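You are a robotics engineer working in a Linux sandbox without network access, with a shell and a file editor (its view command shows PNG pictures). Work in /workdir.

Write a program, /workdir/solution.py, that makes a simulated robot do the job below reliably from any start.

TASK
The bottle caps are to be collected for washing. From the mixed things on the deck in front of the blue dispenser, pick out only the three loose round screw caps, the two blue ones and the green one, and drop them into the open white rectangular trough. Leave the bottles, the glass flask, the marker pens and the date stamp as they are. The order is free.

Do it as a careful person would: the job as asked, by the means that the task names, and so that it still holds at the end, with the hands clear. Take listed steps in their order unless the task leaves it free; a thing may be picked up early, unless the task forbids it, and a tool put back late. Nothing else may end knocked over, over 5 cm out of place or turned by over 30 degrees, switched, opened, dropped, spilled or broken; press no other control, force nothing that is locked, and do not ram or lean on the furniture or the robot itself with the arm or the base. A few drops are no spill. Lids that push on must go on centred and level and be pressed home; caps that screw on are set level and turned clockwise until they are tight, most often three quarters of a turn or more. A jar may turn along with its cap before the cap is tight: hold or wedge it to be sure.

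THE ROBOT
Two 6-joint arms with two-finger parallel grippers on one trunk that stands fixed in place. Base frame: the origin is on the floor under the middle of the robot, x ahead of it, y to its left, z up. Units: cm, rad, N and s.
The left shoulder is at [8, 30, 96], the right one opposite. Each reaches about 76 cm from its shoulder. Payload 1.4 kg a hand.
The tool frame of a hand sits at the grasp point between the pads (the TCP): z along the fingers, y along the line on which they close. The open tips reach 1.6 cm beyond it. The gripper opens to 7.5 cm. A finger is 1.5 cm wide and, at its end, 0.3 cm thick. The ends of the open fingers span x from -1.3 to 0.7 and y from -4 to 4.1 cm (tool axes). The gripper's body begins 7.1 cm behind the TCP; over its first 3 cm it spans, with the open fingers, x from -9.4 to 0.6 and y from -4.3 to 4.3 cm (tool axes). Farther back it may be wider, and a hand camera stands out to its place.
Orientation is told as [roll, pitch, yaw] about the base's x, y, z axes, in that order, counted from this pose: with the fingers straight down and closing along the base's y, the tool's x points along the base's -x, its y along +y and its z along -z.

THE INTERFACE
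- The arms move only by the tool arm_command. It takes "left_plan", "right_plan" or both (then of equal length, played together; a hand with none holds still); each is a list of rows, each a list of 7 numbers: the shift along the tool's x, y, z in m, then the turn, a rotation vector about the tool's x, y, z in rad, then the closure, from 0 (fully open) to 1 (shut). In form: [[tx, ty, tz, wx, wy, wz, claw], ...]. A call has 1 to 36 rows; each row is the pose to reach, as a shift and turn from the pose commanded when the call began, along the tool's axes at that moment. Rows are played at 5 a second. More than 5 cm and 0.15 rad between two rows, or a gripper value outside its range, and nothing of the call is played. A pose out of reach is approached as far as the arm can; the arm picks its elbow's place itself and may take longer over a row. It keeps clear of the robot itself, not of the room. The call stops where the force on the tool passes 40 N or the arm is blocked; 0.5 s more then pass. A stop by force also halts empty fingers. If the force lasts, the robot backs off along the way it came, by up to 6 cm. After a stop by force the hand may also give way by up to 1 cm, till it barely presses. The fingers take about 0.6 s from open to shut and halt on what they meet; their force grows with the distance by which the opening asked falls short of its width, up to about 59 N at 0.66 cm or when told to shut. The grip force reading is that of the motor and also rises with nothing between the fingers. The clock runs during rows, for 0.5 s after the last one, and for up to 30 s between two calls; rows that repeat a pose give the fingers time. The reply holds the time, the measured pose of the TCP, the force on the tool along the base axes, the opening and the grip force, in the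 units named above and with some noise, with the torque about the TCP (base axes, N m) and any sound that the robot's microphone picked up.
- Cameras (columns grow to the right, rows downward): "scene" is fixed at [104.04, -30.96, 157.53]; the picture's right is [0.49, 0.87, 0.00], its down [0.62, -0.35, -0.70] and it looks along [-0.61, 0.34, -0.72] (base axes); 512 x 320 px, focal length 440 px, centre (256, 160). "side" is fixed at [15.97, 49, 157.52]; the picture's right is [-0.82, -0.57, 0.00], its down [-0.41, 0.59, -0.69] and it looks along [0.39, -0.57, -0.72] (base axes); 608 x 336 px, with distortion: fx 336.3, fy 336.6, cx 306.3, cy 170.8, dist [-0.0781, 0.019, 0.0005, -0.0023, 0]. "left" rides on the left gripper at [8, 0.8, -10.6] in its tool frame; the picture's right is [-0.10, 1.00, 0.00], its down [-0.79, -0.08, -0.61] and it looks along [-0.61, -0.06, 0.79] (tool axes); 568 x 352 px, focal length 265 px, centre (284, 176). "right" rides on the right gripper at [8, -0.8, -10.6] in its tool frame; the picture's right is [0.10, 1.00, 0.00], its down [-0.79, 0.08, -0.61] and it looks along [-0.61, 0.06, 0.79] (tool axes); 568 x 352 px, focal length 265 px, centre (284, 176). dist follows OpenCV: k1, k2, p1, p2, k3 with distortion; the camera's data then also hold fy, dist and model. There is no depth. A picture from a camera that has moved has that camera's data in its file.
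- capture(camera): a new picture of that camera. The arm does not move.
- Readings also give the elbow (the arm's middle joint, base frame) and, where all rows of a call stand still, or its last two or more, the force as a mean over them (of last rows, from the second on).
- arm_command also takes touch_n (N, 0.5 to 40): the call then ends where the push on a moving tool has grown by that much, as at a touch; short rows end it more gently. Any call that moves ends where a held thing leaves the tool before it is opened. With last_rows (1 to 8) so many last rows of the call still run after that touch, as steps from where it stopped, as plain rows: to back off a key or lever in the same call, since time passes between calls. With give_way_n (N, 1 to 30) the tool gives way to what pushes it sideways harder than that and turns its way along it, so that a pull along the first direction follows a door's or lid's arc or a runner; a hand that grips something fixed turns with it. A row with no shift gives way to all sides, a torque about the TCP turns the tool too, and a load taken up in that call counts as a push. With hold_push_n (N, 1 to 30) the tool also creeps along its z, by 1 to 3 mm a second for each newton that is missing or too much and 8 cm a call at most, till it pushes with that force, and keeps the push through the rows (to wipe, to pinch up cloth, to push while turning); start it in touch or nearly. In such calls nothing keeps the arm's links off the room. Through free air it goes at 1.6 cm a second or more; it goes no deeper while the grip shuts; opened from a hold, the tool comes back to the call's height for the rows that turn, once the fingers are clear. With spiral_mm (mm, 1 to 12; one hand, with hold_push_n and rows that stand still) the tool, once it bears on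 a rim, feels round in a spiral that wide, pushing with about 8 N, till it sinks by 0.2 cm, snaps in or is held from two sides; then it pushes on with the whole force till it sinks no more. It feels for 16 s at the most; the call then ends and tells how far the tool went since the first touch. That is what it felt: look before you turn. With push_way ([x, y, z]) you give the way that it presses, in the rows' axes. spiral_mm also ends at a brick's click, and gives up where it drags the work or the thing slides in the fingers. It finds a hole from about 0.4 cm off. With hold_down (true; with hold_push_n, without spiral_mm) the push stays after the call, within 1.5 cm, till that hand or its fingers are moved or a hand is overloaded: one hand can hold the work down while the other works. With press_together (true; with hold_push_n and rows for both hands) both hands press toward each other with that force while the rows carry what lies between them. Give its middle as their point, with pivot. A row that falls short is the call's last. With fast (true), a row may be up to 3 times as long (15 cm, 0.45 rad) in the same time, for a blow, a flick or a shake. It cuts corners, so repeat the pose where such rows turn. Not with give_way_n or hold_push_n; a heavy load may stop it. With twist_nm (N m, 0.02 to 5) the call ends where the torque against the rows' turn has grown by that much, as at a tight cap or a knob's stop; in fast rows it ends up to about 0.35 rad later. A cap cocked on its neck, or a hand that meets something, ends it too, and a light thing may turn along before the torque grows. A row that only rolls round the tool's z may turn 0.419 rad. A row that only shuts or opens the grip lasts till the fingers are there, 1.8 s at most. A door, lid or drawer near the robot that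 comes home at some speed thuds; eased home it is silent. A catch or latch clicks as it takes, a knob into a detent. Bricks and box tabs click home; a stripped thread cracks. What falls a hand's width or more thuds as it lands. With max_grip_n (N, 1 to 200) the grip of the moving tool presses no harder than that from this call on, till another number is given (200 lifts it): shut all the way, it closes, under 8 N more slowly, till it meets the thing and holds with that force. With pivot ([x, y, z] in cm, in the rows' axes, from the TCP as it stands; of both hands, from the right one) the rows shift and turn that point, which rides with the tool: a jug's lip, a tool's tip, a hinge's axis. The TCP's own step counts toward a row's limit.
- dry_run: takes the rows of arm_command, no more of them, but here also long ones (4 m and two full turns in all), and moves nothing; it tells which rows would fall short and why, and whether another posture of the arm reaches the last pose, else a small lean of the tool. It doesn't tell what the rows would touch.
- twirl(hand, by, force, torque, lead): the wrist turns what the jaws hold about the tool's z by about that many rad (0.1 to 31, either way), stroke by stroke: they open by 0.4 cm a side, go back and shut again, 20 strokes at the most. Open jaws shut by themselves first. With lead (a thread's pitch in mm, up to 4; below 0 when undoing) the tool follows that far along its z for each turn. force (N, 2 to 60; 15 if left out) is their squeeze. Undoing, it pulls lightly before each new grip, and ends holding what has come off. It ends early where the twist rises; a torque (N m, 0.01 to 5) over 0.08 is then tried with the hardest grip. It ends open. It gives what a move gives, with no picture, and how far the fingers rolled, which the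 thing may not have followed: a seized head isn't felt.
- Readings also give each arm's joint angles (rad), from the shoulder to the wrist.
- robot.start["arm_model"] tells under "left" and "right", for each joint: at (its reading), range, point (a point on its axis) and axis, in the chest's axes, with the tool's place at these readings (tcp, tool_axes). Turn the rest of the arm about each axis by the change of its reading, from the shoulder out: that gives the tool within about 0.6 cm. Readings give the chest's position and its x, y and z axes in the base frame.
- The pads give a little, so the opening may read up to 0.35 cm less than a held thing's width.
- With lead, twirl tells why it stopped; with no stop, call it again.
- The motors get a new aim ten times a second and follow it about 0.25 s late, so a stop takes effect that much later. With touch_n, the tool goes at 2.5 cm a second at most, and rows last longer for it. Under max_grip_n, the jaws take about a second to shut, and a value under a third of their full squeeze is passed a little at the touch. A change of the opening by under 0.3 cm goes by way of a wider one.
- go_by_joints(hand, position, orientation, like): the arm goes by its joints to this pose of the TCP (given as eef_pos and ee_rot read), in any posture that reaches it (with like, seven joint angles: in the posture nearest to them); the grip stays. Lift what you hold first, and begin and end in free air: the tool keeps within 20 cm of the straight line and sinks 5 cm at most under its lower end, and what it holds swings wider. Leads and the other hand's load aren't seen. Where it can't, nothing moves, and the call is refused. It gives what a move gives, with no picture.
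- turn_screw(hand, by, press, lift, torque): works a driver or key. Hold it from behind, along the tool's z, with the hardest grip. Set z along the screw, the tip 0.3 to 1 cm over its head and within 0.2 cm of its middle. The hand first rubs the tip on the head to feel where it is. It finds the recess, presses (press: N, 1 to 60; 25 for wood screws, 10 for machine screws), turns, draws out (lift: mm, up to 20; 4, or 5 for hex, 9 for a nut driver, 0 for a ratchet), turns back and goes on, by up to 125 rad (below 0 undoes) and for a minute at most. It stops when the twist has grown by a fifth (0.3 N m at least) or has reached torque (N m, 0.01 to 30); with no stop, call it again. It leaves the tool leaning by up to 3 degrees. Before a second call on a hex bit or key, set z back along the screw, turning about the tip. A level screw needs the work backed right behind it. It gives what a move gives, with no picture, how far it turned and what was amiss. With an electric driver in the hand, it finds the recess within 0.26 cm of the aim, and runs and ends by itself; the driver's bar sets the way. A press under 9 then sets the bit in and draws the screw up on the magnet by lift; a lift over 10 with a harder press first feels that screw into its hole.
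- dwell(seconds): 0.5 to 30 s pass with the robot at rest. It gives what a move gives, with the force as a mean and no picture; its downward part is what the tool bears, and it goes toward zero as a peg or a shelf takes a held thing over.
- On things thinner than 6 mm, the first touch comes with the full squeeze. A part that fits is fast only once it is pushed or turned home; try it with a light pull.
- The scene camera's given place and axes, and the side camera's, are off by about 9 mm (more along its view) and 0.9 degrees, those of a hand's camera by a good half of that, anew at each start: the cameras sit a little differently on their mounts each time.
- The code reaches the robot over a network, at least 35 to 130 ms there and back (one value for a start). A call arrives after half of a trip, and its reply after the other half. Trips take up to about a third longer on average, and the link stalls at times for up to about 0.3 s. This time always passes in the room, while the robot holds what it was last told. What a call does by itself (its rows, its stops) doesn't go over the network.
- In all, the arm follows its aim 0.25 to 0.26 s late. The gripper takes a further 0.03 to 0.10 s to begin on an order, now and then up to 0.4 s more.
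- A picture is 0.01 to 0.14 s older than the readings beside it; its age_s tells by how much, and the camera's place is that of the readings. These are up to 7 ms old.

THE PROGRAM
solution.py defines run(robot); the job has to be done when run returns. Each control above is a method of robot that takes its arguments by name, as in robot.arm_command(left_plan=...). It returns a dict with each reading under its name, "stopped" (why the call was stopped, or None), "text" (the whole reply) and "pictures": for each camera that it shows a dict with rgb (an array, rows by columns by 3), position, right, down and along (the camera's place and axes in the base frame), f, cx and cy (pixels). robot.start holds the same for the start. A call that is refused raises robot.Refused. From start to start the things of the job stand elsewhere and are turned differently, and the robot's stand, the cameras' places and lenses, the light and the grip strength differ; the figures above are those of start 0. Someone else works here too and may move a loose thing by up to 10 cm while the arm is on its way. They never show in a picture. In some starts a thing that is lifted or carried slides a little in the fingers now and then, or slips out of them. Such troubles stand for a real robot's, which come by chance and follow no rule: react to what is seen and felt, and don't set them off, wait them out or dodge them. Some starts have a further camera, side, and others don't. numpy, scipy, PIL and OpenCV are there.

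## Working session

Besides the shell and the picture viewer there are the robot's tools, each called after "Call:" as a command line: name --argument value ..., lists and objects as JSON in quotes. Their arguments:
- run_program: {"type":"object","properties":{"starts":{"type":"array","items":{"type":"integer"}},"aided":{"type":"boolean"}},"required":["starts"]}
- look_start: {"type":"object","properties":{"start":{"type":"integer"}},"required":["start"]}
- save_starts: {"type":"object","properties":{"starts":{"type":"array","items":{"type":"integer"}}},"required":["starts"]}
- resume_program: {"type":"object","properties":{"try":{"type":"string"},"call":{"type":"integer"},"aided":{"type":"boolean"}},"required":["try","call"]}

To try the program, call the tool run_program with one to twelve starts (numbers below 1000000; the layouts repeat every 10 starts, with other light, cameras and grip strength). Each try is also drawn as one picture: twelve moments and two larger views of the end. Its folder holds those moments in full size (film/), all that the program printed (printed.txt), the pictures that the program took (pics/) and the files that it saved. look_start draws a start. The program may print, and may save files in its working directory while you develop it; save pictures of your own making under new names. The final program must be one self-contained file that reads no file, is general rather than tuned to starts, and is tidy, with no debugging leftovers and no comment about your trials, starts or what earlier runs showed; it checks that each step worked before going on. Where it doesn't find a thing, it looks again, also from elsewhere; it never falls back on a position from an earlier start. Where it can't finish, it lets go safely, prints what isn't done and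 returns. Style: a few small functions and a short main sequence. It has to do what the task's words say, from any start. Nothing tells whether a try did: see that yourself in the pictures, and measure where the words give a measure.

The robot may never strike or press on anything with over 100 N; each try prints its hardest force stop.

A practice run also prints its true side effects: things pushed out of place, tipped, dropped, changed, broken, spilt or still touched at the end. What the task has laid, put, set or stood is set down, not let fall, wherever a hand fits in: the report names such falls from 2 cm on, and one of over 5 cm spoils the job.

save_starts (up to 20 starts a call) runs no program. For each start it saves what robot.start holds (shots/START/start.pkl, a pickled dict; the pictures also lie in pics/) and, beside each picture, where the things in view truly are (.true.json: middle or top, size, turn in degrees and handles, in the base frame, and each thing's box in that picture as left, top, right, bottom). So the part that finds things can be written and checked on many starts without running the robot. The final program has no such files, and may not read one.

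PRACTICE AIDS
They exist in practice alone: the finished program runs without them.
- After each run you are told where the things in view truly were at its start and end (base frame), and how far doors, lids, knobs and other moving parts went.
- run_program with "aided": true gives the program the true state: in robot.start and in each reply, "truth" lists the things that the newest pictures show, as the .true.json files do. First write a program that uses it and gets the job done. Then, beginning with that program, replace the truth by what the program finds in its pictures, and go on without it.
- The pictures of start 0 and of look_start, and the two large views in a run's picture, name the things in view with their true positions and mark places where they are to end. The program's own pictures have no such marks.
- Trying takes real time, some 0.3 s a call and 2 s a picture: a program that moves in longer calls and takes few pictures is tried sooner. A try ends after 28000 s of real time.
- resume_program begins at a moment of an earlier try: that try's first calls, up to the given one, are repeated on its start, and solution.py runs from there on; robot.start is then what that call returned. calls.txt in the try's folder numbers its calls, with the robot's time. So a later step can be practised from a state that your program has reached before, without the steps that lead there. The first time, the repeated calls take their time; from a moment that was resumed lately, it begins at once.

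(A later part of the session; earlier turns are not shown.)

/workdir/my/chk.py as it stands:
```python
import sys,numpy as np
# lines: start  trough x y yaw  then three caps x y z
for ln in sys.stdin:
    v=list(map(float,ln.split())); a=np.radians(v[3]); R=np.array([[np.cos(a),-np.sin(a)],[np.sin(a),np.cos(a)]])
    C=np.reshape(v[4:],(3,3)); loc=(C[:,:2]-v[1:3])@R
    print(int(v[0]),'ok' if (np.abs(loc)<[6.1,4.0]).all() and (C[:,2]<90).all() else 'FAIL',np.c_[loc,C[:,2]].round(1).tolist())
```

Call:
run_program --starts '[400,411,422,433,444,455,466,477,488,499,507,513]'

```text
start 400: the program ran to its end; ended at 176 s after 116 calls; force stops 0; side effects: none; picture: runs/033_start400/film.png
truly, at the start (base frame, cm): wide blue screw cap middle [63.0, 11.0, 87.0], turned 0.0 degrees; white reagent trough middle [66.7, -4.6, 88.0], turned -101.0 degrees; narrow blue screw cap middle [57.0, 1.0, 87.0], turned 0.0 degrees; sterile water bottle cap middle [68.0, -18.0, 86.8], turned 0.0 degrees; blue marker pen middle [57.0, -34.8, 86.9], turned 10.0 degrees; blue marker cap middle [57.9, -39.9, 86.9], turned 10.0 degrees; blue bottle middle [67.0, 25.4, 94.6], turned -99.0 degrees; black marker cap middle [75.2, -16.6, 86.9], turned 20.0 degrees; black marker pen middle [77.0, -21.5, 86.9], turned 20.0 degrees; tall glass flask middle [82.8, 27.7, 98.5], turned 0.0 degrees
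truly, at the end (base frame, cm): wide blue screw cap middle [66.8, -1.5, 87.4], turned -8.0 degrees; white reagent trough middle [66.7, -4.6, 88.0], turned -101.0 degrees; narrow blue screw cap middle [67.8, -8.5, 87.4], turned 167.0 degrees; sterile water bottle cap middle [65.3, -5.6, 88.2], turned 17.0 degrees; blue marker pen middle [57.0, -34.8, 86.9], turned 10.0 degrees; blue marker cap middle [57.9, -39.9, 86.9], turned 10.0 degrees; blue bottle middle [67.0, 25.4, 94.6], turned -99.0 degrees; black marker cap middle [75.2, -16.6, 86.9], turned 20.0 degrees
truly, parts that move: dispenser plate carrier slides from 0 (shut) to 148 (open) mm: 0 at the start, 0 to 0 on the way, 0 at the end; blue pump cover turns from 0 (shut) to 95 (open) degrees: -0 at the start, -0 to -0 on the way, -0 at the end
All three caps lie in the trough.

start 411: the program ran to its end; ended at 184 s after 117 calls; force stops 0; side effects: none; picture: runs/033_start411/film.png
truly, at the start (base frame, cm): wide blue screw cap middle [63.0, 11.0, 87.0], turned 0.0 degrees; white reagent trough middle [69.2, -6.5, 88.0], turned -162.0 degrees; narrow blue screw cap middle [57.0, 1.0, 87.0], turned 0.0 degrees; sterile water bottle cap middle [68.0, -18.0, 86.8], turned 0.0 degrees; blue marker pen middle [57.0, -34.8, 86.9], turned 10.0 degrees; blue marker cap middle [57.9, -39.9, 86.9], turned 10.0 degrees; blue bottle middle [71.4, 22.1, 94.6], turned 168.0 degrees; small blue-capped bottle middle [75.0, 42.6, 90.6], turned 127.0 degrees; black marker cap middle [75.2, -16.6, 86.9], turned 20.0 degrees; black marker pen middle [77.0, -21.5, 86.9], turned 20.0 degrees; tall glass flask middle [82.8, 27.7, 98.5], turned 0.0 degrees
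truly, at the end (base frame, cm): wide blue screw cap middle [67.2, -8.2, 87.4], turned -23.0 degrees; white reagent trough middle [69.2, -6.5, 88.0], turned -162.0 degrees; narrow blue screw cap middle [73.2, -6.9, 87.4], turned -24.0 degrees; sterile water bottle cap middle [69.6, -3.3, 88.3], turned 16.0 degrees; blue marker pen middle [57.0, -34.8, 86.9], turned 10.0 degrees; blue marker cap middle [57.9, -39.9, 86.9], turned 10.0 degrees; blue bottle middle [71.4, 22.1, 94.6], turned 168.0 degrees; small blue-capped bottle middle [75.0, 42.6, 90.6], turned 127.0 degrees; black marker cap middle [75.2, -16.6, 86.9], turned 20.0 degrees
truly, parts that move: dispenser plate carrier slides from 0 (shut) to 148 (open) mm: 0 at the start, 0 to 0 on the way, 0 at the end; blue pump cover turns from 0 (shut) to 95 (open) degrees: -0 at the start, -0 to -0 on the way, -0 at the end
All three caps lie in the trough.

start 422: the program ran to its end; ended at 173 s after 113 calls; force stops 0; side effects: none; picture: runs/033_start422/film.png
truly, at the start (base frame, cm): wide blue screw cap middle [63.0, 11.0, 87.0], turned 0.0 degrees; white reagent trough middle [69.2, -4.2, 88.0], turned 108.0 degrees; narrow blue screw cap middle [57.0, 1.0, 87.0], turned 0.0 degrees; sterile water bottle cap middle [68.0, -18.0, 86.8], turned 0.0 degrees; blue marker pen middle [57.0, -34.8, 86.9], turned 10.0 degrees; blue marker cap middle [57.9, -39.9, 86.9], turned 10.0 degrees; blue bottle middle [63.6, 28.1, 94.6], turned -33.0 degrees; small blue-capped bottle middle [74.8, 39.6, 90.6], turned 53.0 degrees; black marker cap middle [75.2, -16.6, 86.9], turned 20.0 degrees; black marker pen middle [77.0, -21.5, 86.9], turned 20.0 degrees; tall glass flask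 middle [82.8, 27.7, 98.5], turned 0.0 degrees
truly, at the end (base frame, cm): wide blue screw cap middle [69.1, -2.9, 87.4], turned -11.0 degrees; white reagent trough middle [69.2, -4.2, 88.0], turned 109.0 degrees; narrow blue screw cap middle [69.3, -7.2, 87.4], turned -8.0 degrees; sterile water bottle cap middle [66.2, -1.4, 88.3], turned 78.0 degrees; blue marker pen middle [57.0, -34.8, 86.9], turned 10.0 degrees; blue marker cap middle [57.9, -39.9, 86.9], turned 10.0 degrees; blue bottle middle [63.6, 28.1, 94.6], turned -33.0 degrees; small blue-capped bottle middle [74.8, 39.6, 90.6], turned 53.0 degrees; black marker cap middle [75.2, -16.6, 86.9], turned 20.0 degrees
truly, parts that move: dispenser plate carrier slides from 0 (shut) to 148 (open) mm: 0 at the start, 0 to 0 on the way, 0 at the end; blue pump cover turns from 0 (shut) to 95 (open) degrees: -0 at the start, -0 to -0 on the way, -0 at the end
All three caps lie in the trough.

start 433: the program ran to its end; ended at 180 s after 114 calls; force stops 0; side effects: none; picture: runs/033_start433/film.png
truly, at the start (base frame, cm): wide blue screw cap middle [68.0, 16.0, 87.0], turned 0.0 degrees; white reagent trough middle [73.2, 0.6, 88.0], turned -156.0 degrees; narrow blue screw cap middle [62.0, 6.0, 87.0], turned 0.0 degrees; sterile water bottle cap middle [73.0, -13.0, 86.8], turned 0.0 degrees; blue marker pen middle [62.0, -29.8, 86.9], turned 10.0 degrees; blue marker cap middle [62.9, -34.9, 86.9], turned 10.0 degrees; blue bottle middle [71.1, 24.4, 94.6], turned 176.0 degrees; black marker pen middle [82.0, -16.5, 86.9], turned 20.0 degrees; black marker cap middle [80.2, -11.6, 86.9], turned 20.0 degrees
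truly, at the end (base frame, cm): wide blue screw cap middle [71.1, -0.1, 87.4], turned -51.0 degrees; white reagent trough middle [73.2, 0.6, 88.0], turned -156.0 degrees; narrow blue screw cap middle [77.6, 1.3, 88.7], turned 160.0 degrees; sterile water bottle cap middle [74.8, -0.9, 88.3], turned 73.0 degrees; blue marker pen middle [62.0, -29.8, 86.9], turned 10.0 degrees; blue marker cap middle [62.9, -34.9, 86.9], turned 10.0 degrees; blue bottle middle [71.1, 24.4, 94.6], turned 176.0 degrees
truly, parts that move: dispenser plate carrier slides from 0 (shut) to 148 (open) mm: 0 at the start, 0 to 0 on the way, 0 at the end; blue pump cover turns from 0 (shut) to 95 (open) degrees: -0 at the start, -0 to -0 on the way, -0 at the end
All three caps lie in the trough.

start 444: the program ran to its end; ended at 232 s after 143 calls; force stops 0; side effects: none; picture: runs/033_start444/film.png
truly, at the start (base frame, cm): wide blue screw cap middle [68.0, 6.0, 87.0], turned 0.0 degrees; white reagent trough middle [71.8, -11.1, 88.0], turned 81.0 degrees; narrow blue screw cap middle [62.0, -4.0, 87.0], turned 0.0 degrees; sterile water bottle cap middle [73.0, -23.0, 86.8], turned 0.0 degrees; blue marker pen middle [62.0, -39.8, 86.9], turned 10.0 degrees; blue marker cap middle [62.9, -44.9, 86.9], turned 10.0 degrees; blue bottle middle [71.1, 18.4, 94.6], turned 94.0 degrees; black marker cap middle [80.2, -21.6, 86.9], turned 20.0 degrees; black marker pen middle [82.0, -26.5, 86.9], turned 20.0 degrees
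truly, at the end (base frame, cm): wide blue screw cap middle [69.9, -14.1, 87.4], turned -24.0 degrees; white reagent trough middle [71.8, -11.1, 88.0], turned 81.0 degrees; narrow blue screw cap middle [70.9, -7.6, 87.4], turned -7.0 degrees; sterile water bottle cap middle [74.0, -10.9, 88.3], turned -66.0 degrees; blue marker pen middle [62.0, -39.8, 86.9], turned 10.0 degrees; blue marker cap middle [62.9, -44.9, 86.9], turned 10.0 degrees; blue bottle middle [71.1, 18.4, 94.6], turned 94.0 degrees
truly, parts that move: dispenser plate carrier slides from 0 (shut) to 148 (open) mm: 0 at the start, 0 to 0 on the way, 0 at the end; blue pump cover turns from 0 (shut) to 95 (open) degrees: -0 at the start, -0 to -0 on the way, -0 at the end
Setting the wide blue cap down: the left hand can't get at the trough well
All three caps lie in the trough.

start 455: the program ran to its end; ended at 175 s after 115 calls; force stops 0; side effects: none; picture: runs/033_start455/film.png
truly, at the start (base frame, cm): wide blue screw cap middle [63.0, 16.0, 87.0], turned 0.0 degrees; white reagent trough middle [68.4, 3.2, 88.0], turned 0.0 degrees; narrow blue screw cap middle [57.0, 6.0, 87.0], turned 0.0 degrees; sterile water bottle cap middle [68.0, -13.0, 86.8], turned 0.0 degrees; blue marker pen middle [57.0, -29.8, 86.9], turned 10.0 degrees; blue marker cap middle [57.9, -34.9, 86.9], turned 10.0 degrees; blue bottle middle [70.0, 25.1, 94.6], turned 36.0 degrees; small blue-capped bottle middle [72.8, 46.2, 90.6], turned -12.0 degrees; black marker pen middle [77.0, -16.5, 86.9], turned 20.0 degrees; black marker cap middle [75.2, -11.6, 86.9], turned 20.0 degrees; tall glass flask middle [82.8, 32.7, 98.5], turned 0.0 degrees; clear microplate middle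 [78.5, -45.0, 101.7], turned 0.0 degrees
truly, at the end (base frame, cm): wide blue screw cap middle [64.8, 3.6, 87.4], turned -14.0 degrees; white reagent trough middle [68.4, 3.5, 88.0], turned 0.0 degrees; narrow blue screw cap middle [72.4, 4.5, 87.4], turned 4.0 degrees; sterile water bottle cap middle [67.7, 2.5, 88.3], turned 8.0 degrees; blue marker pen middle [57.0, -29.8, 86.9], turned 10.0 degrees; blue marker cap middle [57.9, -34.9, 86.9], turned 10.0 degrees; blue bottle middle [70.0, 25.1, 94.6], turned 36.0 degrees; small blue-capped bottle middle [72.8, 46.2, 90.6], turned -12.0 degrees
truly, parts that move: dispenser plate carrier slides from 0 (shut) to 148 (open) mm: 0 at the start, 0 to 0 on the way, 0 at the end; blue pump cover turns from 0 (shut) to 95 (open) degrees: -0 at the start, -0 to -0 on the way, -0 at the end
All three caps lie in the trough.

start 466: the program ran to its end; ended at 307 s after 188 calls; force stops 0; side effects: none; picture: runs/033_start466/film.png
truly, at the start (base frame, cm): wide blue screw cap middle [68.0, 11.0, 87.0], turned 0.0 degrees; white reagent trough middle [73.2, -4.1, 88.0], turned -119.0 degrees; narrow blue screw cap middle [62.0, 1.0, 87.0], turned 0.0 degrees; sterile water bottle cap middle [73.0, -18.0, 86.8], turned 0.0 degrees; blue marker pen middle [62.0, -34.8, 86.9], turned 10.0 degrees; blue marker cap middle [62.9, -39.9, 86.9], turned 10.0 degrees; blue bottle middle [74.1, 28.7, 94.6], turned 82.0 degrees; black marker cap middle [80.2, -16.6, 86.9], turned 20.0 degrees; black marker pen middle [82.0, -21.5, 86.9], turned 20.0 degrees
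truly, at the end (base frame, cm): wide blue screw cap middle [71.7, -4.3, 87.4], turned -126.0 degrees; white reagent trough middle [73.4, -3.9, 88.0], turned -118.0 degrees; narrow blue screw cap middle [73.7, 0.4, 87.4], turned 9.0 degrees; sterile water bottle cap middle [73.5, -8.2, 88.2], turned 26.0 degrees; blue marker pen middle [62.0, -34.8, 86.9], turned 10.0 degrees; blue marker cap middle [62.9, -39.9, 86.9], turned 10.0 degrees; blue bottle middle [74.1, 28.7, 94.6], turned 82.0 degrees
truly, parts that move: dispenser plate carrier slides from 0 (shut) to 148 (open) mm: 0 at the start, 0 to 0 on the way, 0 at the end; blue pump cover turns from 0 (shut) to 95 (open) degrees: -0 at the start, -0 to -0 on the way, -0 at the end
Setting the wide blue cap down: the left hand can't get at the trough well
Setting the green cap down: the right hand has met something
All three caps lie in the trough.

start 477: the program ran to its end; ended at 237 s after 151 calls; force stops 0; side effects: none; picture: runs/033_start477/film.png
truly, at the start (base frame, cm): wide blue screw cap middle [68.0, 6.0, 87.0], turned 0.0 degrees; white reagent trough middle [74.0, -6.8, 88.0], turned -150.0 degrees; narrow blue screw cap middle [62.0, -4.0, 87.0], turned 0.0 degrees; sterile water bottle cap middle [73.0, -23.0, 86.8], turned 0.0 degrees; blue marker pen middle [62.0, -39.8, 86.9], turned 10.0 degrees; blue marker cap middle [62.9, -44.9, 86.9], turned 10.0 degrees; blue bottle middle [75.2, 23.6, 94.6], turned 155.0 degrees; black marker cap middle [80.2, -21.6, 86.9], turned 20.0 degrees; small blue-capped bottle middle [80.9, 34.6, 90.6], turned 127.0 degrees; black marker pen middle [82.0, -26.5, 86.9], turned 20.0 degrees
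truly, at the end (base frame, cm): wide blue screw cap middle [70.6, -7.9, 87.4], turned -120.0 degrees; white reagent trough middle [74.0, -6.8, 88.0], turned -150.0 degrees; narrow blue screw cap middle [74.8, -6.3, 88.5], turned 54.0 degrees; sterile water bottle cap middle [78.5, -6.5, 88.3], turned 22.0 degrees; blue marker pen middle [62.0, -39.8, 86.9], turned 10.0 degrees; blue marker cap middle [62.9, -44.9, 86.9], turned 10.0 degrees; blue bottle middle [75.2, 23.6, 94.6], turned 155.0 degrees
truly, parts that move: dispenser plate carrier slides from 0 (shut) to 148 (open) mm: 0 at the start, 0 to 0 on the way, 0 at the end; blue pump cover turns from 0 (shut) to 95 (open) degrees: -0 at the start, -0 to -0 on the way, -0 at the end
Setting the wide blue cap down: the left hand can't get at the trough well
All three caps lie in the trough.

start 488: the program ran to its end; ended at 176 s after 116 calls; force stops 0; side effects: none; picture: runs/033_start488/film.png
truly, at the start (base frame, cm): wide blue screw cap middle [63.0, 11.0, 87.0], turned 0.0 degrees; white reagent trough middle [68.3, -4.3, 88.0], turned -75.0 degrees; narrow blue screw cap middle [57.0, 1.0, 87.0], turned 0.0 degrees; sterile water bottle cap middle [68.0, -18.0, 86.8], turned 0.0 degrees; blue marker pen middle [57.0, -34.8, 86.9], turned 10.0 degrees; blue marker cap middle [57.9, -39.9, 86.9], turned 10.0 degrees; blue bottle middle [70.4, 22.4, 94.6], turned 89.0 degrees; black marker cap middle [75.2, -16.6, 86.9], turned 20.0 degrees; black marker pen middle [77.0, -21.5, 86.9], turned 20.0 degrees; tall glass flask middle [82.8, 27.7, 98.5], turned 0.0 degrees
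truly, at the end (base frame, cm): wide blue screw cap middle [67.1, -1.8, 87.4], turned -10.0 degrees; white reagent trough middle [68.0, -4.4, 88.0], turned -76.0 degrees; narrow blue screw cap middle [67.1, -8.0, 87.4], turned -11.0 degrees; sterile water bottle cap middle [70.2, -3.8, 88.3], turned -91.0 degrees; blue marker pen middle [57.0, -34.8, 86.9], turned 10.0 degrees; blue marker cap middle [57.9, -39.9, 86.9], turned 10.0 degrees; blue bottle middle [70.4, 22.4, 94.6], turned 89.0 degrees; black marker cap middle [75.2, -16.6, 86.9], turned 20.0 degrees
truly, parts that move: dispenser plate carrier slides from 0 (shut) to 148 (open) mm: 0 at the start, 0 to 0 on the way, 0 at the end; blue pump cover turns from 0 (shut) to 95 (open) degrees: -0 at the start, -0 to -0 on the way, -0 at the end
All three caps lie in the trough.

start 499: the program ran to its end; ended at 167 s after 109 calls; force stops 0; side effects: none; picture: runs/033_start499/film.png
truly, at the start (base frame, cm): wide blue screw cap middle [63.0, 6.0, 87.0], turned 0.0 degrees; white reagent trough middle [68.7, -6.0, 88.0], turned 34.0 degrees; narrow blue screw cap middle [57.0, -4.0, 87.0], turned 0.0 degrees; sterile water bottle cap middle [68.0, -23.0, 86.8], turned 0.0 degrees; blue marker pen middle [57.0, -39.8, 86.9], turned 10.0 degrees; blue marker cap middle [57.9, -44.9, 86.9], turned 10.0 degrees; blue bottle middle [64.4, 17.1, 94.6], turned 123.0 degrees; black marker cap middle [75.2, -21.6, 86.9], turned 20.0 degrees; black marker pen middle [77.0, -26.5, 86.9], turned 20.0 degrees; small blue-capped bottle middle [78.1, 36.8, 90.6], turned -101.0 degrees; date stamp middle [81.0, -14.0, 90.2], turned 0.0 degrees; tall glass flask middle [82.8,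 22.7, 98.5], turned 0.0 degrees
truly, at the end (base frame, cm): wide blue screw cap middle [66.5, -8.7, 87.4], turned -11.0 degrees; white reagent trough middle [68.7, -6.0, 88.0], turned 34.0 degrees; narrow blue screw cap middle [68.8, -3.7, 87.4], turned -6.0 degrees; sterile water bottle cap middle [73.3, -5.7, 88.3], turned 40.0 degrees; blue marker pen middle [57.0, -39.8, 86.9], turned 10.0 degrees; blue marker cap middle [57.9, -44.9, 86.9], turned 10.0 degrees; blue bottle middle [64.4, 17.1, 94.6], turned 123.0 degrees; black marker cap middle [75.2, -21.6, 86.9], turned 20.0 degrees; black marker pen middle [77.0, -26.5, 86.9], turned 20.0 degrees
truly, parts that move: dispenser plate carrier slides from 0 (shut) to 148 (open) mm: 0 at the start, 0 to 0 on the way, 0 at the end; blue pump cover turns from 0 (shut) to 95 (open) degrees: -0 at the start, -0 to -0 on the way, -0 at the end
All three caps lie in the trough.

start 507: the program ran to its end; ended at 225 s after 143 calls; force stops 0; side effects: none; picture: runs/033_start507/film.png
truly, at the start (base frame, cm): wide blue screw cap middle [68.0, 6.0, 87.0], turned 0.0 degrees; white reagent trough middle [74.0, -6.8, 88.0], turned -150.0 degrees; narrow blue screw cap middle [62.0, -4.0, 87.0], turned 0.0 degrees; sterile water bottle cap middle [73.0, -23.0, 86.8], turned 0.0 degrees; blue marker pen middle [62.0, -39.8, 86.9], turned 10.0 degrees; blue marker cap middle [62.9, -44.9, 86.9], turned 10.0 degrees; blue bottle middle [75.2, 23.6, 94.6], turned 155.0 degrees; black marker cap middle [80.2, -21.6, 86.9], turned 20.0 degrees; small blue-capped bottle middle [80.9, 34.6, 90.6], turned 127.0 degrees; black marker pen middle [82.0, -26.5, 86.9], turned 20.0 degrees
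truly, at the end (base frame, cm): wide blue screw cap middle [71.3, -6.7, 87.4], turned -16.0 degrees; white reagent trough middle [74.0, -6.8, 88.0], turned -150.0 degrees; narrow blue screw cap middle [76.4, -3.6, 87.4], turned -6.0 degrees; sterile water bottle cap middle [76.0, -7.6, 88.3], turned 78.0 degrees; blue marker pen middle [62.0, -39.8, 86.9], turned 10.0 degrees; blue marker cap middle [62.9, -44.9, 86.9], turned 10.0 degrees; blue bottle middle [75.2, 23.6, 94.6], turned 155.0 degrees
truly, parts that move: dispenser plate carrier slides from 0 (shut) to 148 (open) mm: 0 at the start, 0 to 0 on the way, 0 at the end; blue pump cover turns from 0 (shut) to 95 (open) degrees: -0 at the start, -0 to -0 on the way, -0 at the end
Setting the wide blue cap down: the left hand can't get at the trough well
All three caps lie in the trough.

start 513: the program ran to its end; ended at 179 s after 116 calls; force stops 0; side effects: none; picture: runs/033_start513/film.png
truly, at the start (base frame, cm): wide blue screw cap middle [68.0, 16.0, 87.0], turned 0.0 degrees; white reagent trough middle [73.2, 0.6, 88.0], turned -156.0 degrees; narrow blue screw cap middle [62.0, 6.0, 87.0], turned 0.0 degrees; sterile water bottle cap middle [73.0, -13.0, 86.8], turned 0.0 degrees; blue marker pen middle [62.0, -29.8, 86.9], turned 10.0 degrees; blue marker cap middle [62.9, -34.9, 86.9], turned 10.0 degrees; blue bottle middle [71.1, 24.4, 94.6], turned 176.0 degrees; black marker pen middle [82.0, -16.5, 86.9], turned 20.0 degrees; black marker cap middle [80.2, -11.6, 86.9], turned 20.0 degrees
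truly, at the end (base frame, cm): wide blue screw cap middle [69.8, 0.2, 87.4], turned -57.0 degrees; white reagent trough middle [73.2, 0.6, 88.0], turned -156.0 degrees; narrow blue screw cap middle [76.6, 2.8, 88.7], turned -146.0 degrees; sterile water bottle cap middle [73.8, -1.0, 87.2], turned -6.0 degrees; blue marker pen middle [62.0, -29.8, 86.9], turned 10.0 degrees; blue marker cap middle [62.9, -34.9, 86.9], turned 10.0 degrees; blue bottle middle [71.1, 24.4, 94.6], turned 176.0 degrees
truly, parts that move: dispenser plate carrier slides from 0 (shut) to 148 (open) mm: 0 at the start, 0 to 0 on the way, 0 at the end; blue pump cover turns from 0 (shut) to 95 (open) degrees: -0 at the start, -0 to -0 on the way, -0 at the end
All three caps lie in the trough.
```

```bash
cd /workdir; cp solution.py my/solution_033.py; python3 my/chk.py <<'E'
400 66.7 -4.6 -101 66.8 -1.5 87.4 67.8 -8.5 87.4 65.3 -5.6 88.2
411 69.2 -6.5 -162 67.2 -8.2 87.4 73.2 -6.9 87.4 69.6 -3.3 88.3
422 69.2 -4.2 109 69.1 -2.9 87.4 69.3 -7.2 87.4 66.2 -1.4 88.3
433 73.2 0.6 -156 71.1 -0.1 87.4 77.6 1.3 88.7 74.8 -0.9 88.3
444 71.8 -11.1 81 69.9 -14.1 87.4 70.9 -7.6 87.4 74.0 -10.9 88.3
455 68.4 3.5 0 64.8 3.6 87.4 72.4 4.5 87.4 67.7 2.5 88.3
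466 73.4 -3.9 -118 71.7 -4.3 87.4 73.7 0.4 87.4 73.5 -8.2 88.2
477 74.0 -6.8 -150 70.6 -7.9 87.4 74.8 -6.3 88.5 78.5 -6.5 88.3
488 68.0 -4.4 -76 67.1 -1.8 87.4 67.1 -8.0 87.4 70.2 -3.8 88.3
499 68.7 -6.0 34 66.5 -8.7 87.4 68.8 -3.7 87.4 73.3 -5.7 88.3
507 74.0 -6.8 -150 71.3 -6.7 87.4 76.4 -3.6 87.4 76.0 -7.6 88.3
513 73.2 0.6 -156 69.8 0.2 87.4 76.6 2.8 88.7 73.8 -1.0 87.2
E
sed -n 125,160p runs/033_start466/calls.txt | tr '\n' ';'; ls runs/033_start466/pics | grep png | tail -32 | tr '\n' ' '
```

```text
400 ok [[-3.1, -0.5, 87.4], [3.6, 1.8, 87.4], [1.2, -1.2, 88.2]]
411 ok [[2.4, 1.0, 87.4], [-3.7, 1.6, 87.4], [-1.4, -2.9, 88.3]]
422 ok [[1.3, -0.3, 87.4], [-2.9, 0.9, 87.4], [3.6, 1.9, 88.3]]
433 ok [[2.2, -0.2, 87.4], [-4.3, 1.2, 88.7], [-0.9, 2.0, 88.3]]
444 ok [[-3.3, 1.4, 87.4], [3.3, 1.4, 87.4], [0.5, -2.1, 88.3]]
455 ok [[-3.6, 0.1, 87.4], [4.0, 1.0, 87.4], [-0.7, -1.0, 88.3]]
466 ok [[1.2, -1.3, 87.4], [-3.9, -1.8, 87.4], [3.7, 2.1, 88.2]]
477 ok [[3.5, -0.7, 87.4], [-0.9, -0.0, 88.5], [-4.0, 2.0, 88.3]]
488 ok [[-2.7, -0.2, 87.4], [3.3, -1.7, 87.4], [-0.0, 2.3, 88.3]]
499 ok [[-3.3, -1.0, 87.4], [1.4, 1.9, 87.4], [4.0, -2.3, 88.3]]
507 ok [[2.3, -1.4, 87.4], [-3.7, -1.6, 87.4], [-1.3, 1.7, 88.3]]
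513 ok [[3.3, -1.0, 87.4], [-4.0, -0.6, 88.7], [0.1, 1.7, 87.2]]
125 196.9 s arm_command;126 197.0 s capture;127 199.4 s arm_command;128 199.5 s capture;129 201.9 s arm_command;130 203.8 s arm_command;131 206.4 s arm_command;132 209.7 s arm_command;133 209.8 s capture;134 214.5 s arm_command;135 214.6 s capture;136 216.4 s capture;137 216.5 s capture;138 220.7 s arm_command;139 222.5 s arm_command;140 224.8 s arm_command;141 228.4 s arm_command;142 230.4 s arm_command;143 233.2 s arm_command;144 234.8 s arm_command;145 236.7 s arm_command;146 239.6 s arm_command;147 243.2 s arm_command;148 244.4 s go_by_joints;149 244.5 s capture;150 244.5 s capture;151 248.0 s arm_command;152 251.6 s arm_command;153 254.5 s arm_command;154 254.6 s capture;155 254.9 s capture;156 255.0 s capture;157 255.1 s capture;158 259.2 s arm_command;159 259.3 s capture;160 261.8 s arm_command;125_scene.png 126_side.png 137_scene.png 138_side.png 142_right.png 143_right.png 144_scene.png 145_side.png 147_right.png 149_right.png 151_right.png 157_right.png 160_right.png 161_scene.png 162_side.png 176_scene.png 177_side.png 181_right.png 182_right.png 183_scene.png 184_side.png 186_right.png 188_right.png 190_right.png 192_right.png 194_right.png 200_right.png 202_right.png 203_scene.png 204_side.png 216_scene.png 217_side.png 
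```

View /workdir/runs/033_start466/film.png

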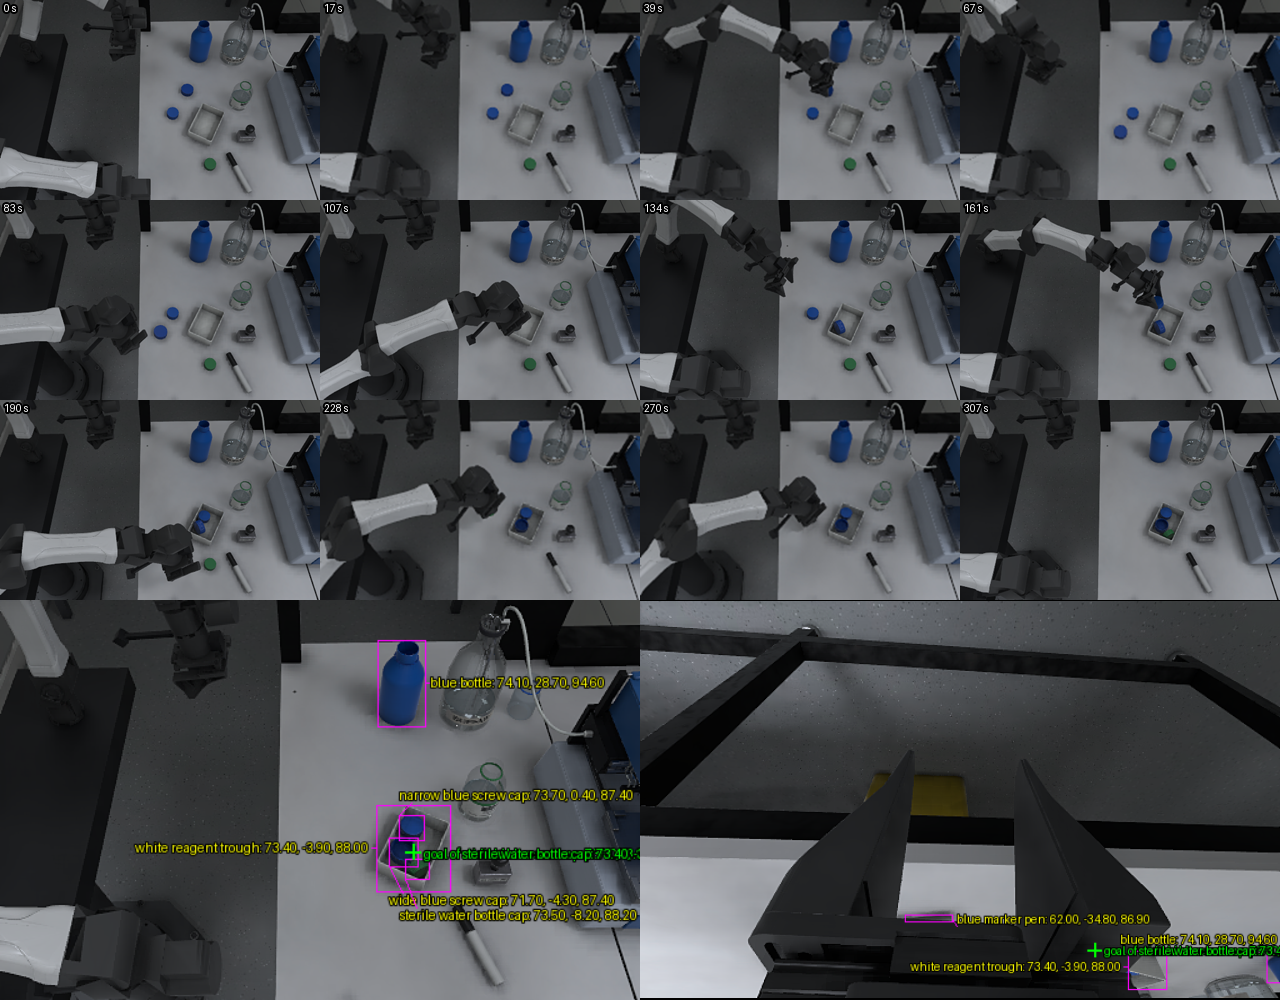

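Call:
run_program --starts '[610,621,632,643,654,665,676,687,698,709,81234,520006]'

```text
start 610: the program ran to its end; ended at 174 s after 115 calls; force stops 0; side effects: none; picture: runs/034_start610/film.png
truly, at the start (base frame, cm): wide blue screw cap middle [63.0, 11.0, 87.0], turned 0.0 degrees; white reagent trough middle [66.7, -4.6, 88.0], turned -101.0 degrees; narrow blue screw cap middle [57.0, 1.0, 87.0], turned 0.0 degrees; sterile water bottle cap middle [68.0, -18.0, 86.8], turned 0.0 degrees; blue marker pen middle [57.0, -34.8, 86.9], turned 10.0 degrees; blue marker cap middle [57.9, -39.9, 86.9], turned 10.0 degrees; blue bottle middle [67.0, 25.4, 94.6], turned -99.0 degrees; black marker cap middle [75.2, -16.6, 86.9], turned 20.0 degrees; black marker pen middle [77.0, -21.5, 86.9], turned 20.0 degrees; tall glass flask middle [82.8, 27.7, 98.5], turned 0.0 degrees
truly, at the end (base frame, cm): wide blue screw cap middle [67.3, -1.2, 87.4], turned -3.0 degrees; white reagent trough middle [66.7, -4.6, 88.0], turned -101.0 degrees; narrow blue screw cap middle [64.6, -7.9, 87.4], turned -12.0 degrees; sterile water bottle cap middle [68.5, -5.4, 88.3], turned -45.0 degrees; blue marker pen middle [57.0, -34.8, 86.9], turned 10.0 degrees; blue marker cap middle [57.9, -39.9, 86.9], turned 10.0 degrees; blue bottle middle [67.0, 25.4, 94.6], turned -99.0 degrees; black marker cap middle [75.2, -16.6, 86.9], turned 20.0 degrees
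truly, parts that move: dispenser plate carrier slides from 0 (shut) to 148 (open) mm: 0 at the start, 0 to 0 on the way, 0 at the end; blue pump cover turns from 0 (shut) to 95 (open) degrees: -0 at the start, -0 to -0 on the way, -0 at the end
All three caps lie in the trough.

start 621: the program ran to its end; ended at 181 s after 115 calls; force stops 0; side effects: none; picture: runs/034_start621/film.png
truly, at the start (base frame, cm): wide blue screw cap middle [63.0, 11.0, 87.0], turned 0.0 degrees; white reagent trough middle [69.2, -6.5, 88.0], turned -162.0 degrees; narrow blue screw cap middle [57.0, 1.0, 87.0], turned 0.0 degrees; sterile water bottle cap middle [68.0, -18.0, 86.8], turned 0.0 degrees; blue marker pen middle [57.0, -34.8, 86.9], turned 10.0 degrees; blue marker cap middle [57.9, -39.9, 86.9], turned 10.0 degrees; blue bottle middle [71.4, 22.1, 94.6], turned 168.0 degrees; black marker cap middle [75.2, -16.6, 86.9], turned 20.0 degrees; black marker pen middle [77.0, -21.5, 86.9], turned 20.0 degrees; tall glass flask middle [82.8, 27.7, 98.5], turned 0.0 degrees
truly, at the end (base frame, cm): wide blue screw cap middle [66.9, -7.2, 87.4], turned -13.0 degrees; white reagent trough middle [69.2, -6.5, 88.0], turned -162.0 degrees; narrow blue screw cap middle [72.9, -6.7, 87.4], turned -13.0 degrees; sterile water bottle cap middle [69.7, -4.1, 88.4], turned 70.0 degrees; blue marker pen middle [57.0, -34.8, 86.9], turned 10.0 degrees; blue marker cap middle [57.9, -39.9, 86.9], turned 10.0 degrees; blue bottle middle [71.4, 22.1, 94.6], turned 168.0 degrees; black marker cap middle [75.2, -16.6, 86.9], turned 20.0 degrees
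truly, parts that move: dispenser plate carrier slides from 0 (shut) to 148 (open) mm: 0 at the start, 0 to 0 on the way, 0 at the end; blue pump cover turns from 0 (shut) to 95 (open) degrees: -0 at the start, -0 to -0 on the way, -0 at the end
All three caps lie in the trough.

start 632: the program ran to its end; ended at 184 s after 114 calls; force stops 0; side effects: none; picture: runs/034_start632/film.png
truly, at the start (base frame, cm): wide blue screw cap middle [63.0, 11.0, 87.0], turned 0.0 degrees; white reagent trough middle [69.2, -4.2, 88.0], turned 108.0 degrees; narrow blue screw cap middle [57.0, 1.0, 87.0], turned 0.0 degrees; sterile water bottle cap middle [68.0, -18.0, 86.8], turned 0.0 degrees; blue marker pen middle [57.0, -34.8, 86.9], turned 10.0 degrees; blue marker cap middle [57.9, -39.9, 86.9], turned 10.0 degrees; blue bottle middle [63.6, 28.1, 94.6], turned -33.0 degrees; small blue-capped bottle middle [74.8, 39.6, 90.6], turned 53.0 degrees; black marker cap middle [75.2, -16.6, 86.9], turned 20.0 degrees; black marker pen middle [77.0, -21.5, 86.9], turned 20.0 degrees; tall glass flask middle [82.8, 27.7, 98.5], turned 0.0 degrees
truly, at the end (base frame, cm): wide blue screw cap middle [68.8, -2.0, 87.4], turned -9.0 degrees; white reagent trough middle [69.3, -4.3, 88.0], turned 108.0 degrees; narrow blue screw cap middle [69.2, -7.8, 87.4], turned -11.0 degrees; sterile water bottle cap middle [72.0, -4.8, 88.3], turned -56.0 degrees; blue marker pen middle [57.0, -34.8, 86.9], turned 10.0 degrees; blue marker cap middle [57.9, -39.9, 86.9], turned 10.0 degrees; blue bottle middle [63.6, 28.1, 94.6], turned -33.0 degrees; small blue-capped bottle middle [74.8, 39.6, 90.6], turned 53.0 degrees; black marker cap middle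 [75.2, -16.6, 86.9], turned 20.0 degrees
truly, parts that move: dispenser plate carrier slides from 0 (shut) to 148 (open) mm: 0 at the start, 0 to 0 on the way, 0 at the end; blue pump cover turns from 0 (shut) to 95 (open) degrees: -0 at the start, -0 to -0 on the way, -0 at the end
All three caps lie in the trough.

start 643: the program ran to its end; ended at 187 s after 116 calls; force stops 0; side effects: none; picture: runs/034_start643/film.png
truly, at the start (base frame, cm): wide blue screw cap middle [68.0, 16.0, 87.0], turned 0.0 degrees; white reagent trough middle [73.2, 0.6, 88.0], turned -156.0 degrees; narrow blue screw cap middle [62.0, 6.0, 87.0], turned 0.0 degrees; sterile water bottle cap middle [73.0, -13.0, 86.8], turned 0.0 degrees; blue marker pen middle [62.0, -29.8, 86.9], turned 10.0 degrees; blue marker cap middle [62.9, -34.9, 86.9], turned 10.0 degrees; blue bottle middle [71.1, 24.4, 94.6], turned 176.0 degrees; black marker pen middle [82.0, -16.5, 86.9], turned 20.0 degrees; black marker cap middle [80.2, -11.6, 86.9], turned 20.0 degrees
truly, at the end (base frame, cm): wide blue screw cap middle [70.1, -0.1, 87.4], turned -57.0 degrees; white reagent trough middle [73.2, 0.6, 88.0], turned -156.0 degrees; narrow blue screw cap middle [73.9, 2.9, 87.4], turned 3.0 degrees; sterile water bottle cap middle [75.9, -1.5, 88.3], turned 24.0 degrees; blue marker pen middle [62.0, -29.8, 86.9], turned 10.0 degrees; blue marker cap middle [62.9, -34.9, 86.9], turned 10.0 degrees; blue bottle middle [71.1, 24.4, 94.6], turned 176.0 degrees
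truly, parts that move: dispenser plate carrier slides from 0 (shut) to 148 (open) mm: 0 at the start, 0 to 0 on the way, 0 at the end; blue pump cover turns from 0 (shut) to 95 (open) degrees: -0 at the start, -0 to -0 on the way, -0 at the end
All three caps lie in the trough.

start 654: the program ran to its end; ended at 236 s after 148 calls; force stops 0; side effects: none; picture: runs/034_start654/film.png
truly, at the start (base frame, cm): wide blue screw cap middle [68.0, 6.0, 87.0], turned 0.0 degrees; white reagent trough middle [71.8, -11.1, 88.0], turned 81.0 degrees; narrow blue screw cap middle [62.0, -4.0, 87.0], turned 0.0 degrees; sterile water bottle cap middle [73.0, -23.0, 86.8], turned 0.0 degrees; blue marker pen middle [62.0, -39.8, 86.9], turned 10.0 degrees; blue marker cap middle [62.9, -44.9, 86.9], turned 10.0 degrees; blue bottle middle [71.1, 18.4, 94.6], turned 94.0 degrees; black marker cap middle [80.2, -21.6, 86.9], turned 20.0 degrees; black marker pen middle [82.0, -26.5, 86.9], turned 20.0 degrees
truly, at the end (base frame, cm): wide blue screw cap middle [70.7, -8.1, 87.4], turned 132.0 degrees; white reagent trough middle [71.8, -11.1, 88.0], turned 81.0 degrees; narrow blue screw cap middle [71.4, -14.0, 87.4], turned -10.0 degrees; sterile water bottle cap middle [74.9, -10.2, 88.3], turned -107.0 degrees; blue marker pen middle [62.0, -39.8, 86.9], turned 10.0 degrees; blue marker cap middle [62.9, -44.9, 86.9], turned 10.0 degrees; blue bottle middle [71.1, 18.4, 94.6], turned 94.0 degrees
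truly, parts that move: dispenser plate carrier slides from 0 (shut) to 148 (open) mm: 0 at the start, 0 to 0 on the way, 0 at the end; blue pump cover turns from 0 (shut) to 95 (open) degrees: -0 at the start, -0 to -0 on the way, -0 at the end
Setting the wide blue cap down: the left hand can't get at the trough well
All three caps lie in the trough.

start 665: the program ran to its end; ended at 190 s after 116 calls; force stops 0; side effects: none; picture: runs/034_start665/film.png
truly, at the start (base frame, cm): wide blue screw cap middle [63.0, 16.0, 87.0], turned 0.0 degrees; white reagent trough middle [68.4, 3.2, 88.0], turned 0.0 degrees; narrow blue screw cap middle [57.0, 6.0, 87.0], turned 0.0 degrees; sterile water bottle cap middle [68.0, -13.0, 86.8], turned 0.0 degrees; blue marker pen middle [57.0, -29.8, 86.9], turned 10.0 degrees; blue marker cap middle [57.9, -34.9, 86.9], turned 10.0 degrees; blue bottle middle [70.0, 25.1, 94.6], turned 36.0 degrees; small blue-capped bottle middle [72.8, 46.2, 90.6], turned -12.0 degrees; black marker pen middle [77.0, -16.5, 86.9], turned 20.0 degrees; black marker cap middle [75.2, -11.6, 86.9], turned 20.0 degrees; tall glass flask middle [82.8, 32.7, 98.5], turned 0.0 degrees
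truly, at the end (base frame, cm): wide blue screw cap middle [71.4, 2.0, 87.4], turned 140.0 degrees; white reagent trough middle [68.8, 3.0, 88.0], turned 0.0 degrees; narrow blue screw cap middle [66.9, 3.8, 87.4], turned 180.0 degrees; sterile water bottle cap middle [65.9, 0.1, 88.2], turned 5.0 degrees; blue marker pen middle [57.0, -29.8, 86.9], turned 10.0 degrees; blue marker cap middle [57.9, -34.9, 86.9], turned 10.0 degrees; blue bottle middle [70.0, 25.1, 94.6], turned 36.0 degrees; small blue-capped bottle middle [72.8, 46.2, 90.6], turned -12.0 degrees
truly, parts that move: dispenser plate carrier slides from 0 (shut) to 148 (open) mm: 0 at the start, 0 to 0 on the way, 0 at the end; blue pump cover turns from 0 (shut) to 95 (open) degrees: -0 at the start, -0 to -0 on the way, -0 at the end
All three caps lie in the trough.

start 676: the program ran to its end; ended at 243 s after 153 calls; force stops 0; side effects: none; picture: runs/034_start676/film.png
truly, at the start (base frame, cm): wide blue screw cap middle [68.0, 11.0, 87.0], turned 0.0 degrees; white reagent trough middle [73.2, -4.1, 88.0], turned -119.0 degrees; narrow blue screw cap middle [62.0, 1.0, 87.0], turned 0.0 degrees; sterile water bottle cap middle [73.0, -18.0, 86.8], turned 0.0 degrees; blue marker pen middle [62.0, -34.8, 86.9], turned 10.0 degrees; blue marker cap middle [62.9, -39.9, 86.9], turned 10.0 degrees; blue bottle middle [74.1, 28.7, 94.6], turned 82.0 degrees; black marker cap middle [80.2, -16.6, 86.9], turned 20.0 degrees; black marker pen middle [82.0, -21.5, 86.9], turned 20.0 degrees
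truly, at the end (base frame, cm): wide blue screw cap middle [71.4, -6.1, 87.4], turned -24.0 degrees; white reagent trough middle [73.2, -4.1, 88.0], turned -119.0 degrees; narrow blue screw cap middle [73.8, -0.9, 87.4], turned 5.0 degrees; sterile water bottle cap middle [75.2, -5.0, 88.3], turned 93.0 degrees; blue marker pen middle [62.0, -34.8, 86.9], turned 10.0 degrees; blue marker cap middle [62.9, -39.9, 86.9], turned 10.0 degrees; blue bottle middle [74.1, 28.7, 94.6], turned 82.0 degrees
truly, parts that move: dispenser plate carrier slides from 0 (shut) to 148 (open) mm: 0 at the start, 0 to 0 on the way, 0 at the end; blue pump cover turns from 0 (shut) to 95 (open) degrees: -0 at the start, -0 to -0 on the way, -0 at the end
Setting the wide blue cap down: the left hand can't get at the trough well
All three caps lie in the trough.

start 687: the program ran to its end; ended at 238 s after 144 calls; force stops 0; side effects: none; picture: runs/034_start687/film.png
truly, at the start (base frame, cm): wide blue screw cap middle [68.0, 6.0, 87.0], turned 0.0 degrees; white reagent trough middle [74.0, -6.8, 88.0], turned -150.0 degrees; narrow blue screw cap middle [62.0, -4.0, 87.0], turned 0.0 degrees; sterile water bottle cap middle [73.0, -23.0, 86.8], turned 0.0 degrees; blue marker pen middle [62.0, -39.8, 86.9], turned 10.0 degrees; blue marker cap middle [62.9, -44.9, 86.9], turned 10.0 degrees; blue bottle middle [75.2, 23.6, 94.6], turned 155.0 degrees; black marker cap middle [80.2, -21.6, 86.9], turned 20.0 degrees; small blue-capped bottle middle [80.9, 34.6, 90.6], turned 127.0 degrees; black marker pen middle [82.0, -26.5, 86.9], turned 20.0 degrees
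truly, at the end (base frame, cm): wide blue screw cap middle [73.0, -6.5, 87.4], turned -16.0 degrees; white reagent trough middle [74.0, -6.8, 88.0], turned -150.0 degrees; narrow blue screw cap middle [70.6, -9.8, 88.7], turned -77.0 degrees; sterile water bottle cap middle [79.1, -6.3, 88.3], turned 120.0 degrees; blue marker pen middle [62.0, -39.8, 86.9], turned 10.0 degrees; blue marker cap middle [62.9, -44.9, 86.9], turned 10.0 degrees; blue bottle middle [75.2, 23.6, 94.6], turned 155.0 degrees
truly, parts that move: dispenser plate carrier slides from 0 (shut) to 148 (open) mm: 0 at the start, 0 to 0 on the way, 0 at the end; blue pump cover turns from 0 (shut) to 95 (open) degrees: -0 at the start, -0 to -0 on the way, -0 at the end
Setting the wide blue cap down: the left hand can't get at the trough well
All three caps lie in the trough.

start 698: the program ran to its end; ended at 180 s after 117 calls; force stops 0; side effects: none; picture: runs/034_start698/film.png
truly, at the start (base frame, cm): wide blue screw cap middle [63.0, 11.0, 87.0], turned 0.0 degrees; white reagent trough middle [68.3, -4.3, 88.0], turned -75.0 degrees; narrow blue screw cap middle [57.0, 1.0, 87.0], turned 0.0 degrees; sterile water bottle cap middle [68.0, -18.0, 86.8], turned 0.0 degrees; blue marker pen middle [57.0, -34.8, 86.9], turned 10.0 degrees; blue marker cap middle [57.9, -39.9, 86.9], turned 10.0 degrees; blue bottle middle [70.4, 22.4, 94.6], turned 89.0 degrees; black marker cap middle [75.2, -16.6, 86.9], turned 20.0 degrees; black marker pen middle [77.0, -21.5, 86.9], turned 20.0 degrees; tall glass flask middle [82.8, 27.7, 98.5], turned 0.0 degrees
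truly, at the end (base frame, cm): wide blue screw cap middle [67.8, -2.0, 87.4], turned -8.0 degrees; white reagent trough middle [68.3, -4.3, 88.0], turned -75.0 degrees; narrow blue screw cap middle [67.8, -7.1, 87.4], turned -10.0 degrees; sterile water bottle cap middle [70.9, -4.8, 88.3], turned -82.0 degrees; blue marker pen middle [57.0, -34.8, 86.9], turned 10.0 degrees; blue marker cap middle [57.9, -39.9, 86.9], turned 10.0 degrees; blue bottle middle [70.4, 22.4, 94.6], turned 89.0 degrees; black marker cap middle [75.2, -16.6, 86.9], turned 20.0 degrees
truly, parts that move: dispenser plate carrier slides from 0 (shut) to 148 (open) mm: 0 at the start, 0 to 0 on the way, 0 at the end; blue pump cover turns from 0 (shut) to 95 (open) degrees: -0 at the start, -0 to -0 on the way, -0 at the end
All three caps lie in the trough.

start 709: the program ran to its end; ended at 184 s after 120 calls; force stops 0; side effects: none; picture: runs/034_start709/film.png
truly, at the start (base frame, cm): wide blue screw cap middle [63.0, 6.0, 87.0], turned 0.0 degrees; white reagent trough middle [68.7, -6.0, 88.0], turned 34.0 degrees; narrow blue screw cap middle [57.0, -4.0, 87.0], turned 0.0 degrees; sterile water bottle cap middle [68.0, -23.0, 86.8], turned 0.0 degrees; blue marker pen middle [57.0, -39.8, 86.9], turned 10.0 degrees; blue marker cap middle [57.9, -44.9, 86.9], turned 10.0 degrees; blue bottle middle [64.4, 17.1, 94.6], turned 123.0 degrees; black marker cap middle [75.2, -21.6, 86.9], turned 20.0 degrees; black marker pen middle [77.0, -26.5, 86.9], turned 20.0 degrees; small blue-capped bottle middle [78.1, 36.8, 90.6], turned -101.0 degrees; date stamp middle [81.0, -14.0, 90.2], turned 0.0 degrees; tall glass flask middle [82.8, 22.7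, 98.5], turned 0.0 degrees
truly, at the end (base frame, cm): wide blue screw cap middle [64.2, -15.1, 87.4], turned -17.0 degrees; white reagent trough middle [65.9, -12.7, 88.0], turned 36.0 degrees; narrow blue screw cap middle [67.2, -11.8, 87.4], turned -9.0 degrees; sterile water bottle cap middle [70.7, -11.5, 88.3], turned -64.0 degrees; blue marker pen middle [57.0, -39.8, 86.9], turned 10.0 degrees; blue marker cap middle [57.9, -44.9, 86.9], turned 10.0 degrees; blue bottle middle [64.4, 17.1, 94.6], turned 123.0 degrees; black marker cap middle [75.2, -21.6, 86.9], turned 20.0 degrees; black marker pen middle [77.0, -26.5, 86.9], turned 20.0 degrees
truly, parts that move: dispenser plate carrier slides from 0 (shut) to 148 (open) mm: 0 at the start, 0 to 0 on the way, 0 at the end; blue pump cover turns from 0 (shut) to 95 (open) degrees: -0 at the start, -0 to -0 on the way, -0 at the end
All three caps lie in the trough.

start 81234: the program ran to its end; ended at 232 s after 144 calls; force stops 0; side effects: none; picture: runs/034_start81234/film.png
truly, at the start (base frame, cm): wide blue screw cap middle [68.0, 6.0, 87.0], turned 0.0 degrees; white reagent trough middle [71.8, -11.1, 88.0], turned 81.0 degrees; narrow blue screw cap middle [62.0, -4.0, 87.0], turned 0.0 degrees; sterile water bottle cap middle [73.0, -23.0, 86.8], turned 0.0 degrees; blue marker pen middle [62.0, -39.8, 86.9], turned 10.0 degrees; blue marker cap middle [62.9, -44.9, 86.9], turned 10.0 degrees; blue bottle middle [71.1, 18.4, 94.6], turned 94.0 degrees; black marker cap middle [80.2, -21.6, 86.9], turned 20.0 degrees; black marker pen middle [82.0, -26.5, 86.9], turned 20.0 degrees
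truly, at the end (base frame, cm): wide blue screw cap middle [70.5, -14.0, 87.4], turned -26.0 degrees; white reagent trough middle [71.8, -11.1, 88.0], turned 81.0 degrees; narrow blue screw cap middle [71.2, -7.7, 87.4], turned -6.0 degrees; sterile water bottle cap middle [74.8, -10.4, 88.3], turned -107.0 degrees; blue marker pen middle [62.0, -39.8, 86.9], turned 10.0 degrees; blue marker cap middle [62.9, -44.9, 86.9], turned 10.0 degrees; blue bottle middle [71.1, 18.4, 94.6], turned 94.0 degrees
truly, parts that move: dispenser plate carrier slides from 0 (shut) to 148 (open) mm: 0 at the start, 0 to 0 on the way, 0 at the end; blue pump cover turns from 0 (shut) to 95 (open) degrees: -0 at the start, -0 to -0 on the way, -0 at the end
Setting the wide blue cap down: the left hand can't get at the trough well
All three caps lie in the trough.

start 520006: the program ran to its end; ended at 235 s after 143 calls; force stops 0; side effects: none; picture: runs/034_start520006/film.png
truly, at the start (base frame, cm): wide blue screw cap middle [68.0, 11.0, 87.0], turned 0.0 degrees; white reagent trough middle [73.2, -4.1, 88.0], turned -119.0 degrees; narrow blue screw cap middle [62.0, 1.0, 87.0], turned 0.0 degrees; sterile water bottle cap middle [73.0, -18.0, 86.8], turned 0.0 degrees; blue marker pen middle [62.0, -34.8, 86.9], turned 10.0 degrees; blue marker cap middle [62.9, -39.9, 86.9], turned 10.0 degrees; blue bottle middle [74.1, 28.7, 94.6], turned 82.0 degrees; black marker cap middle [80.2, -16.6, 86.9], turned 20.0 degrees; black marker pen middle [82.0, -21.5, 86.9], turned 20.0 degrees
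truly, at the end (base frame, cm): wide blue screw cap middle [71.5, -6.2, 87.4], turned -19.0 degrees; white reagent trough middle [73.2, -4.1, 88.0], turned -119.0 degrees; narrow blue screw cap middle [76.6, -1.5, 88.5], turned 62.0 degrees; sterile water bottle cap middle [72.4, -2.6, 88.2], turned -2.0 degrees; blue marker pen middle [62.0, -34.8, 86.9], turned 10.0 degrees; blue marker cap middle [62.9, -39.9, 86.9], turned 10.0 degrees; blue bottle middle [74.1, 28.7, 94.6], turned 82.0 degrees
truly, parts that move: dispenser plate carrier slides from 0 (shut) to 148 (open) mm: 0 at the start, 0 to 0 on the way, 0 at the end; blue pump cover turns from 0 (shut) to 95 (open) degrees: -0 at the start, -0 to -0 on the way, -0 at the end
Setting the wide blue cap down: the left hand can't get at the trough well
All three caps lie in the trough.
```

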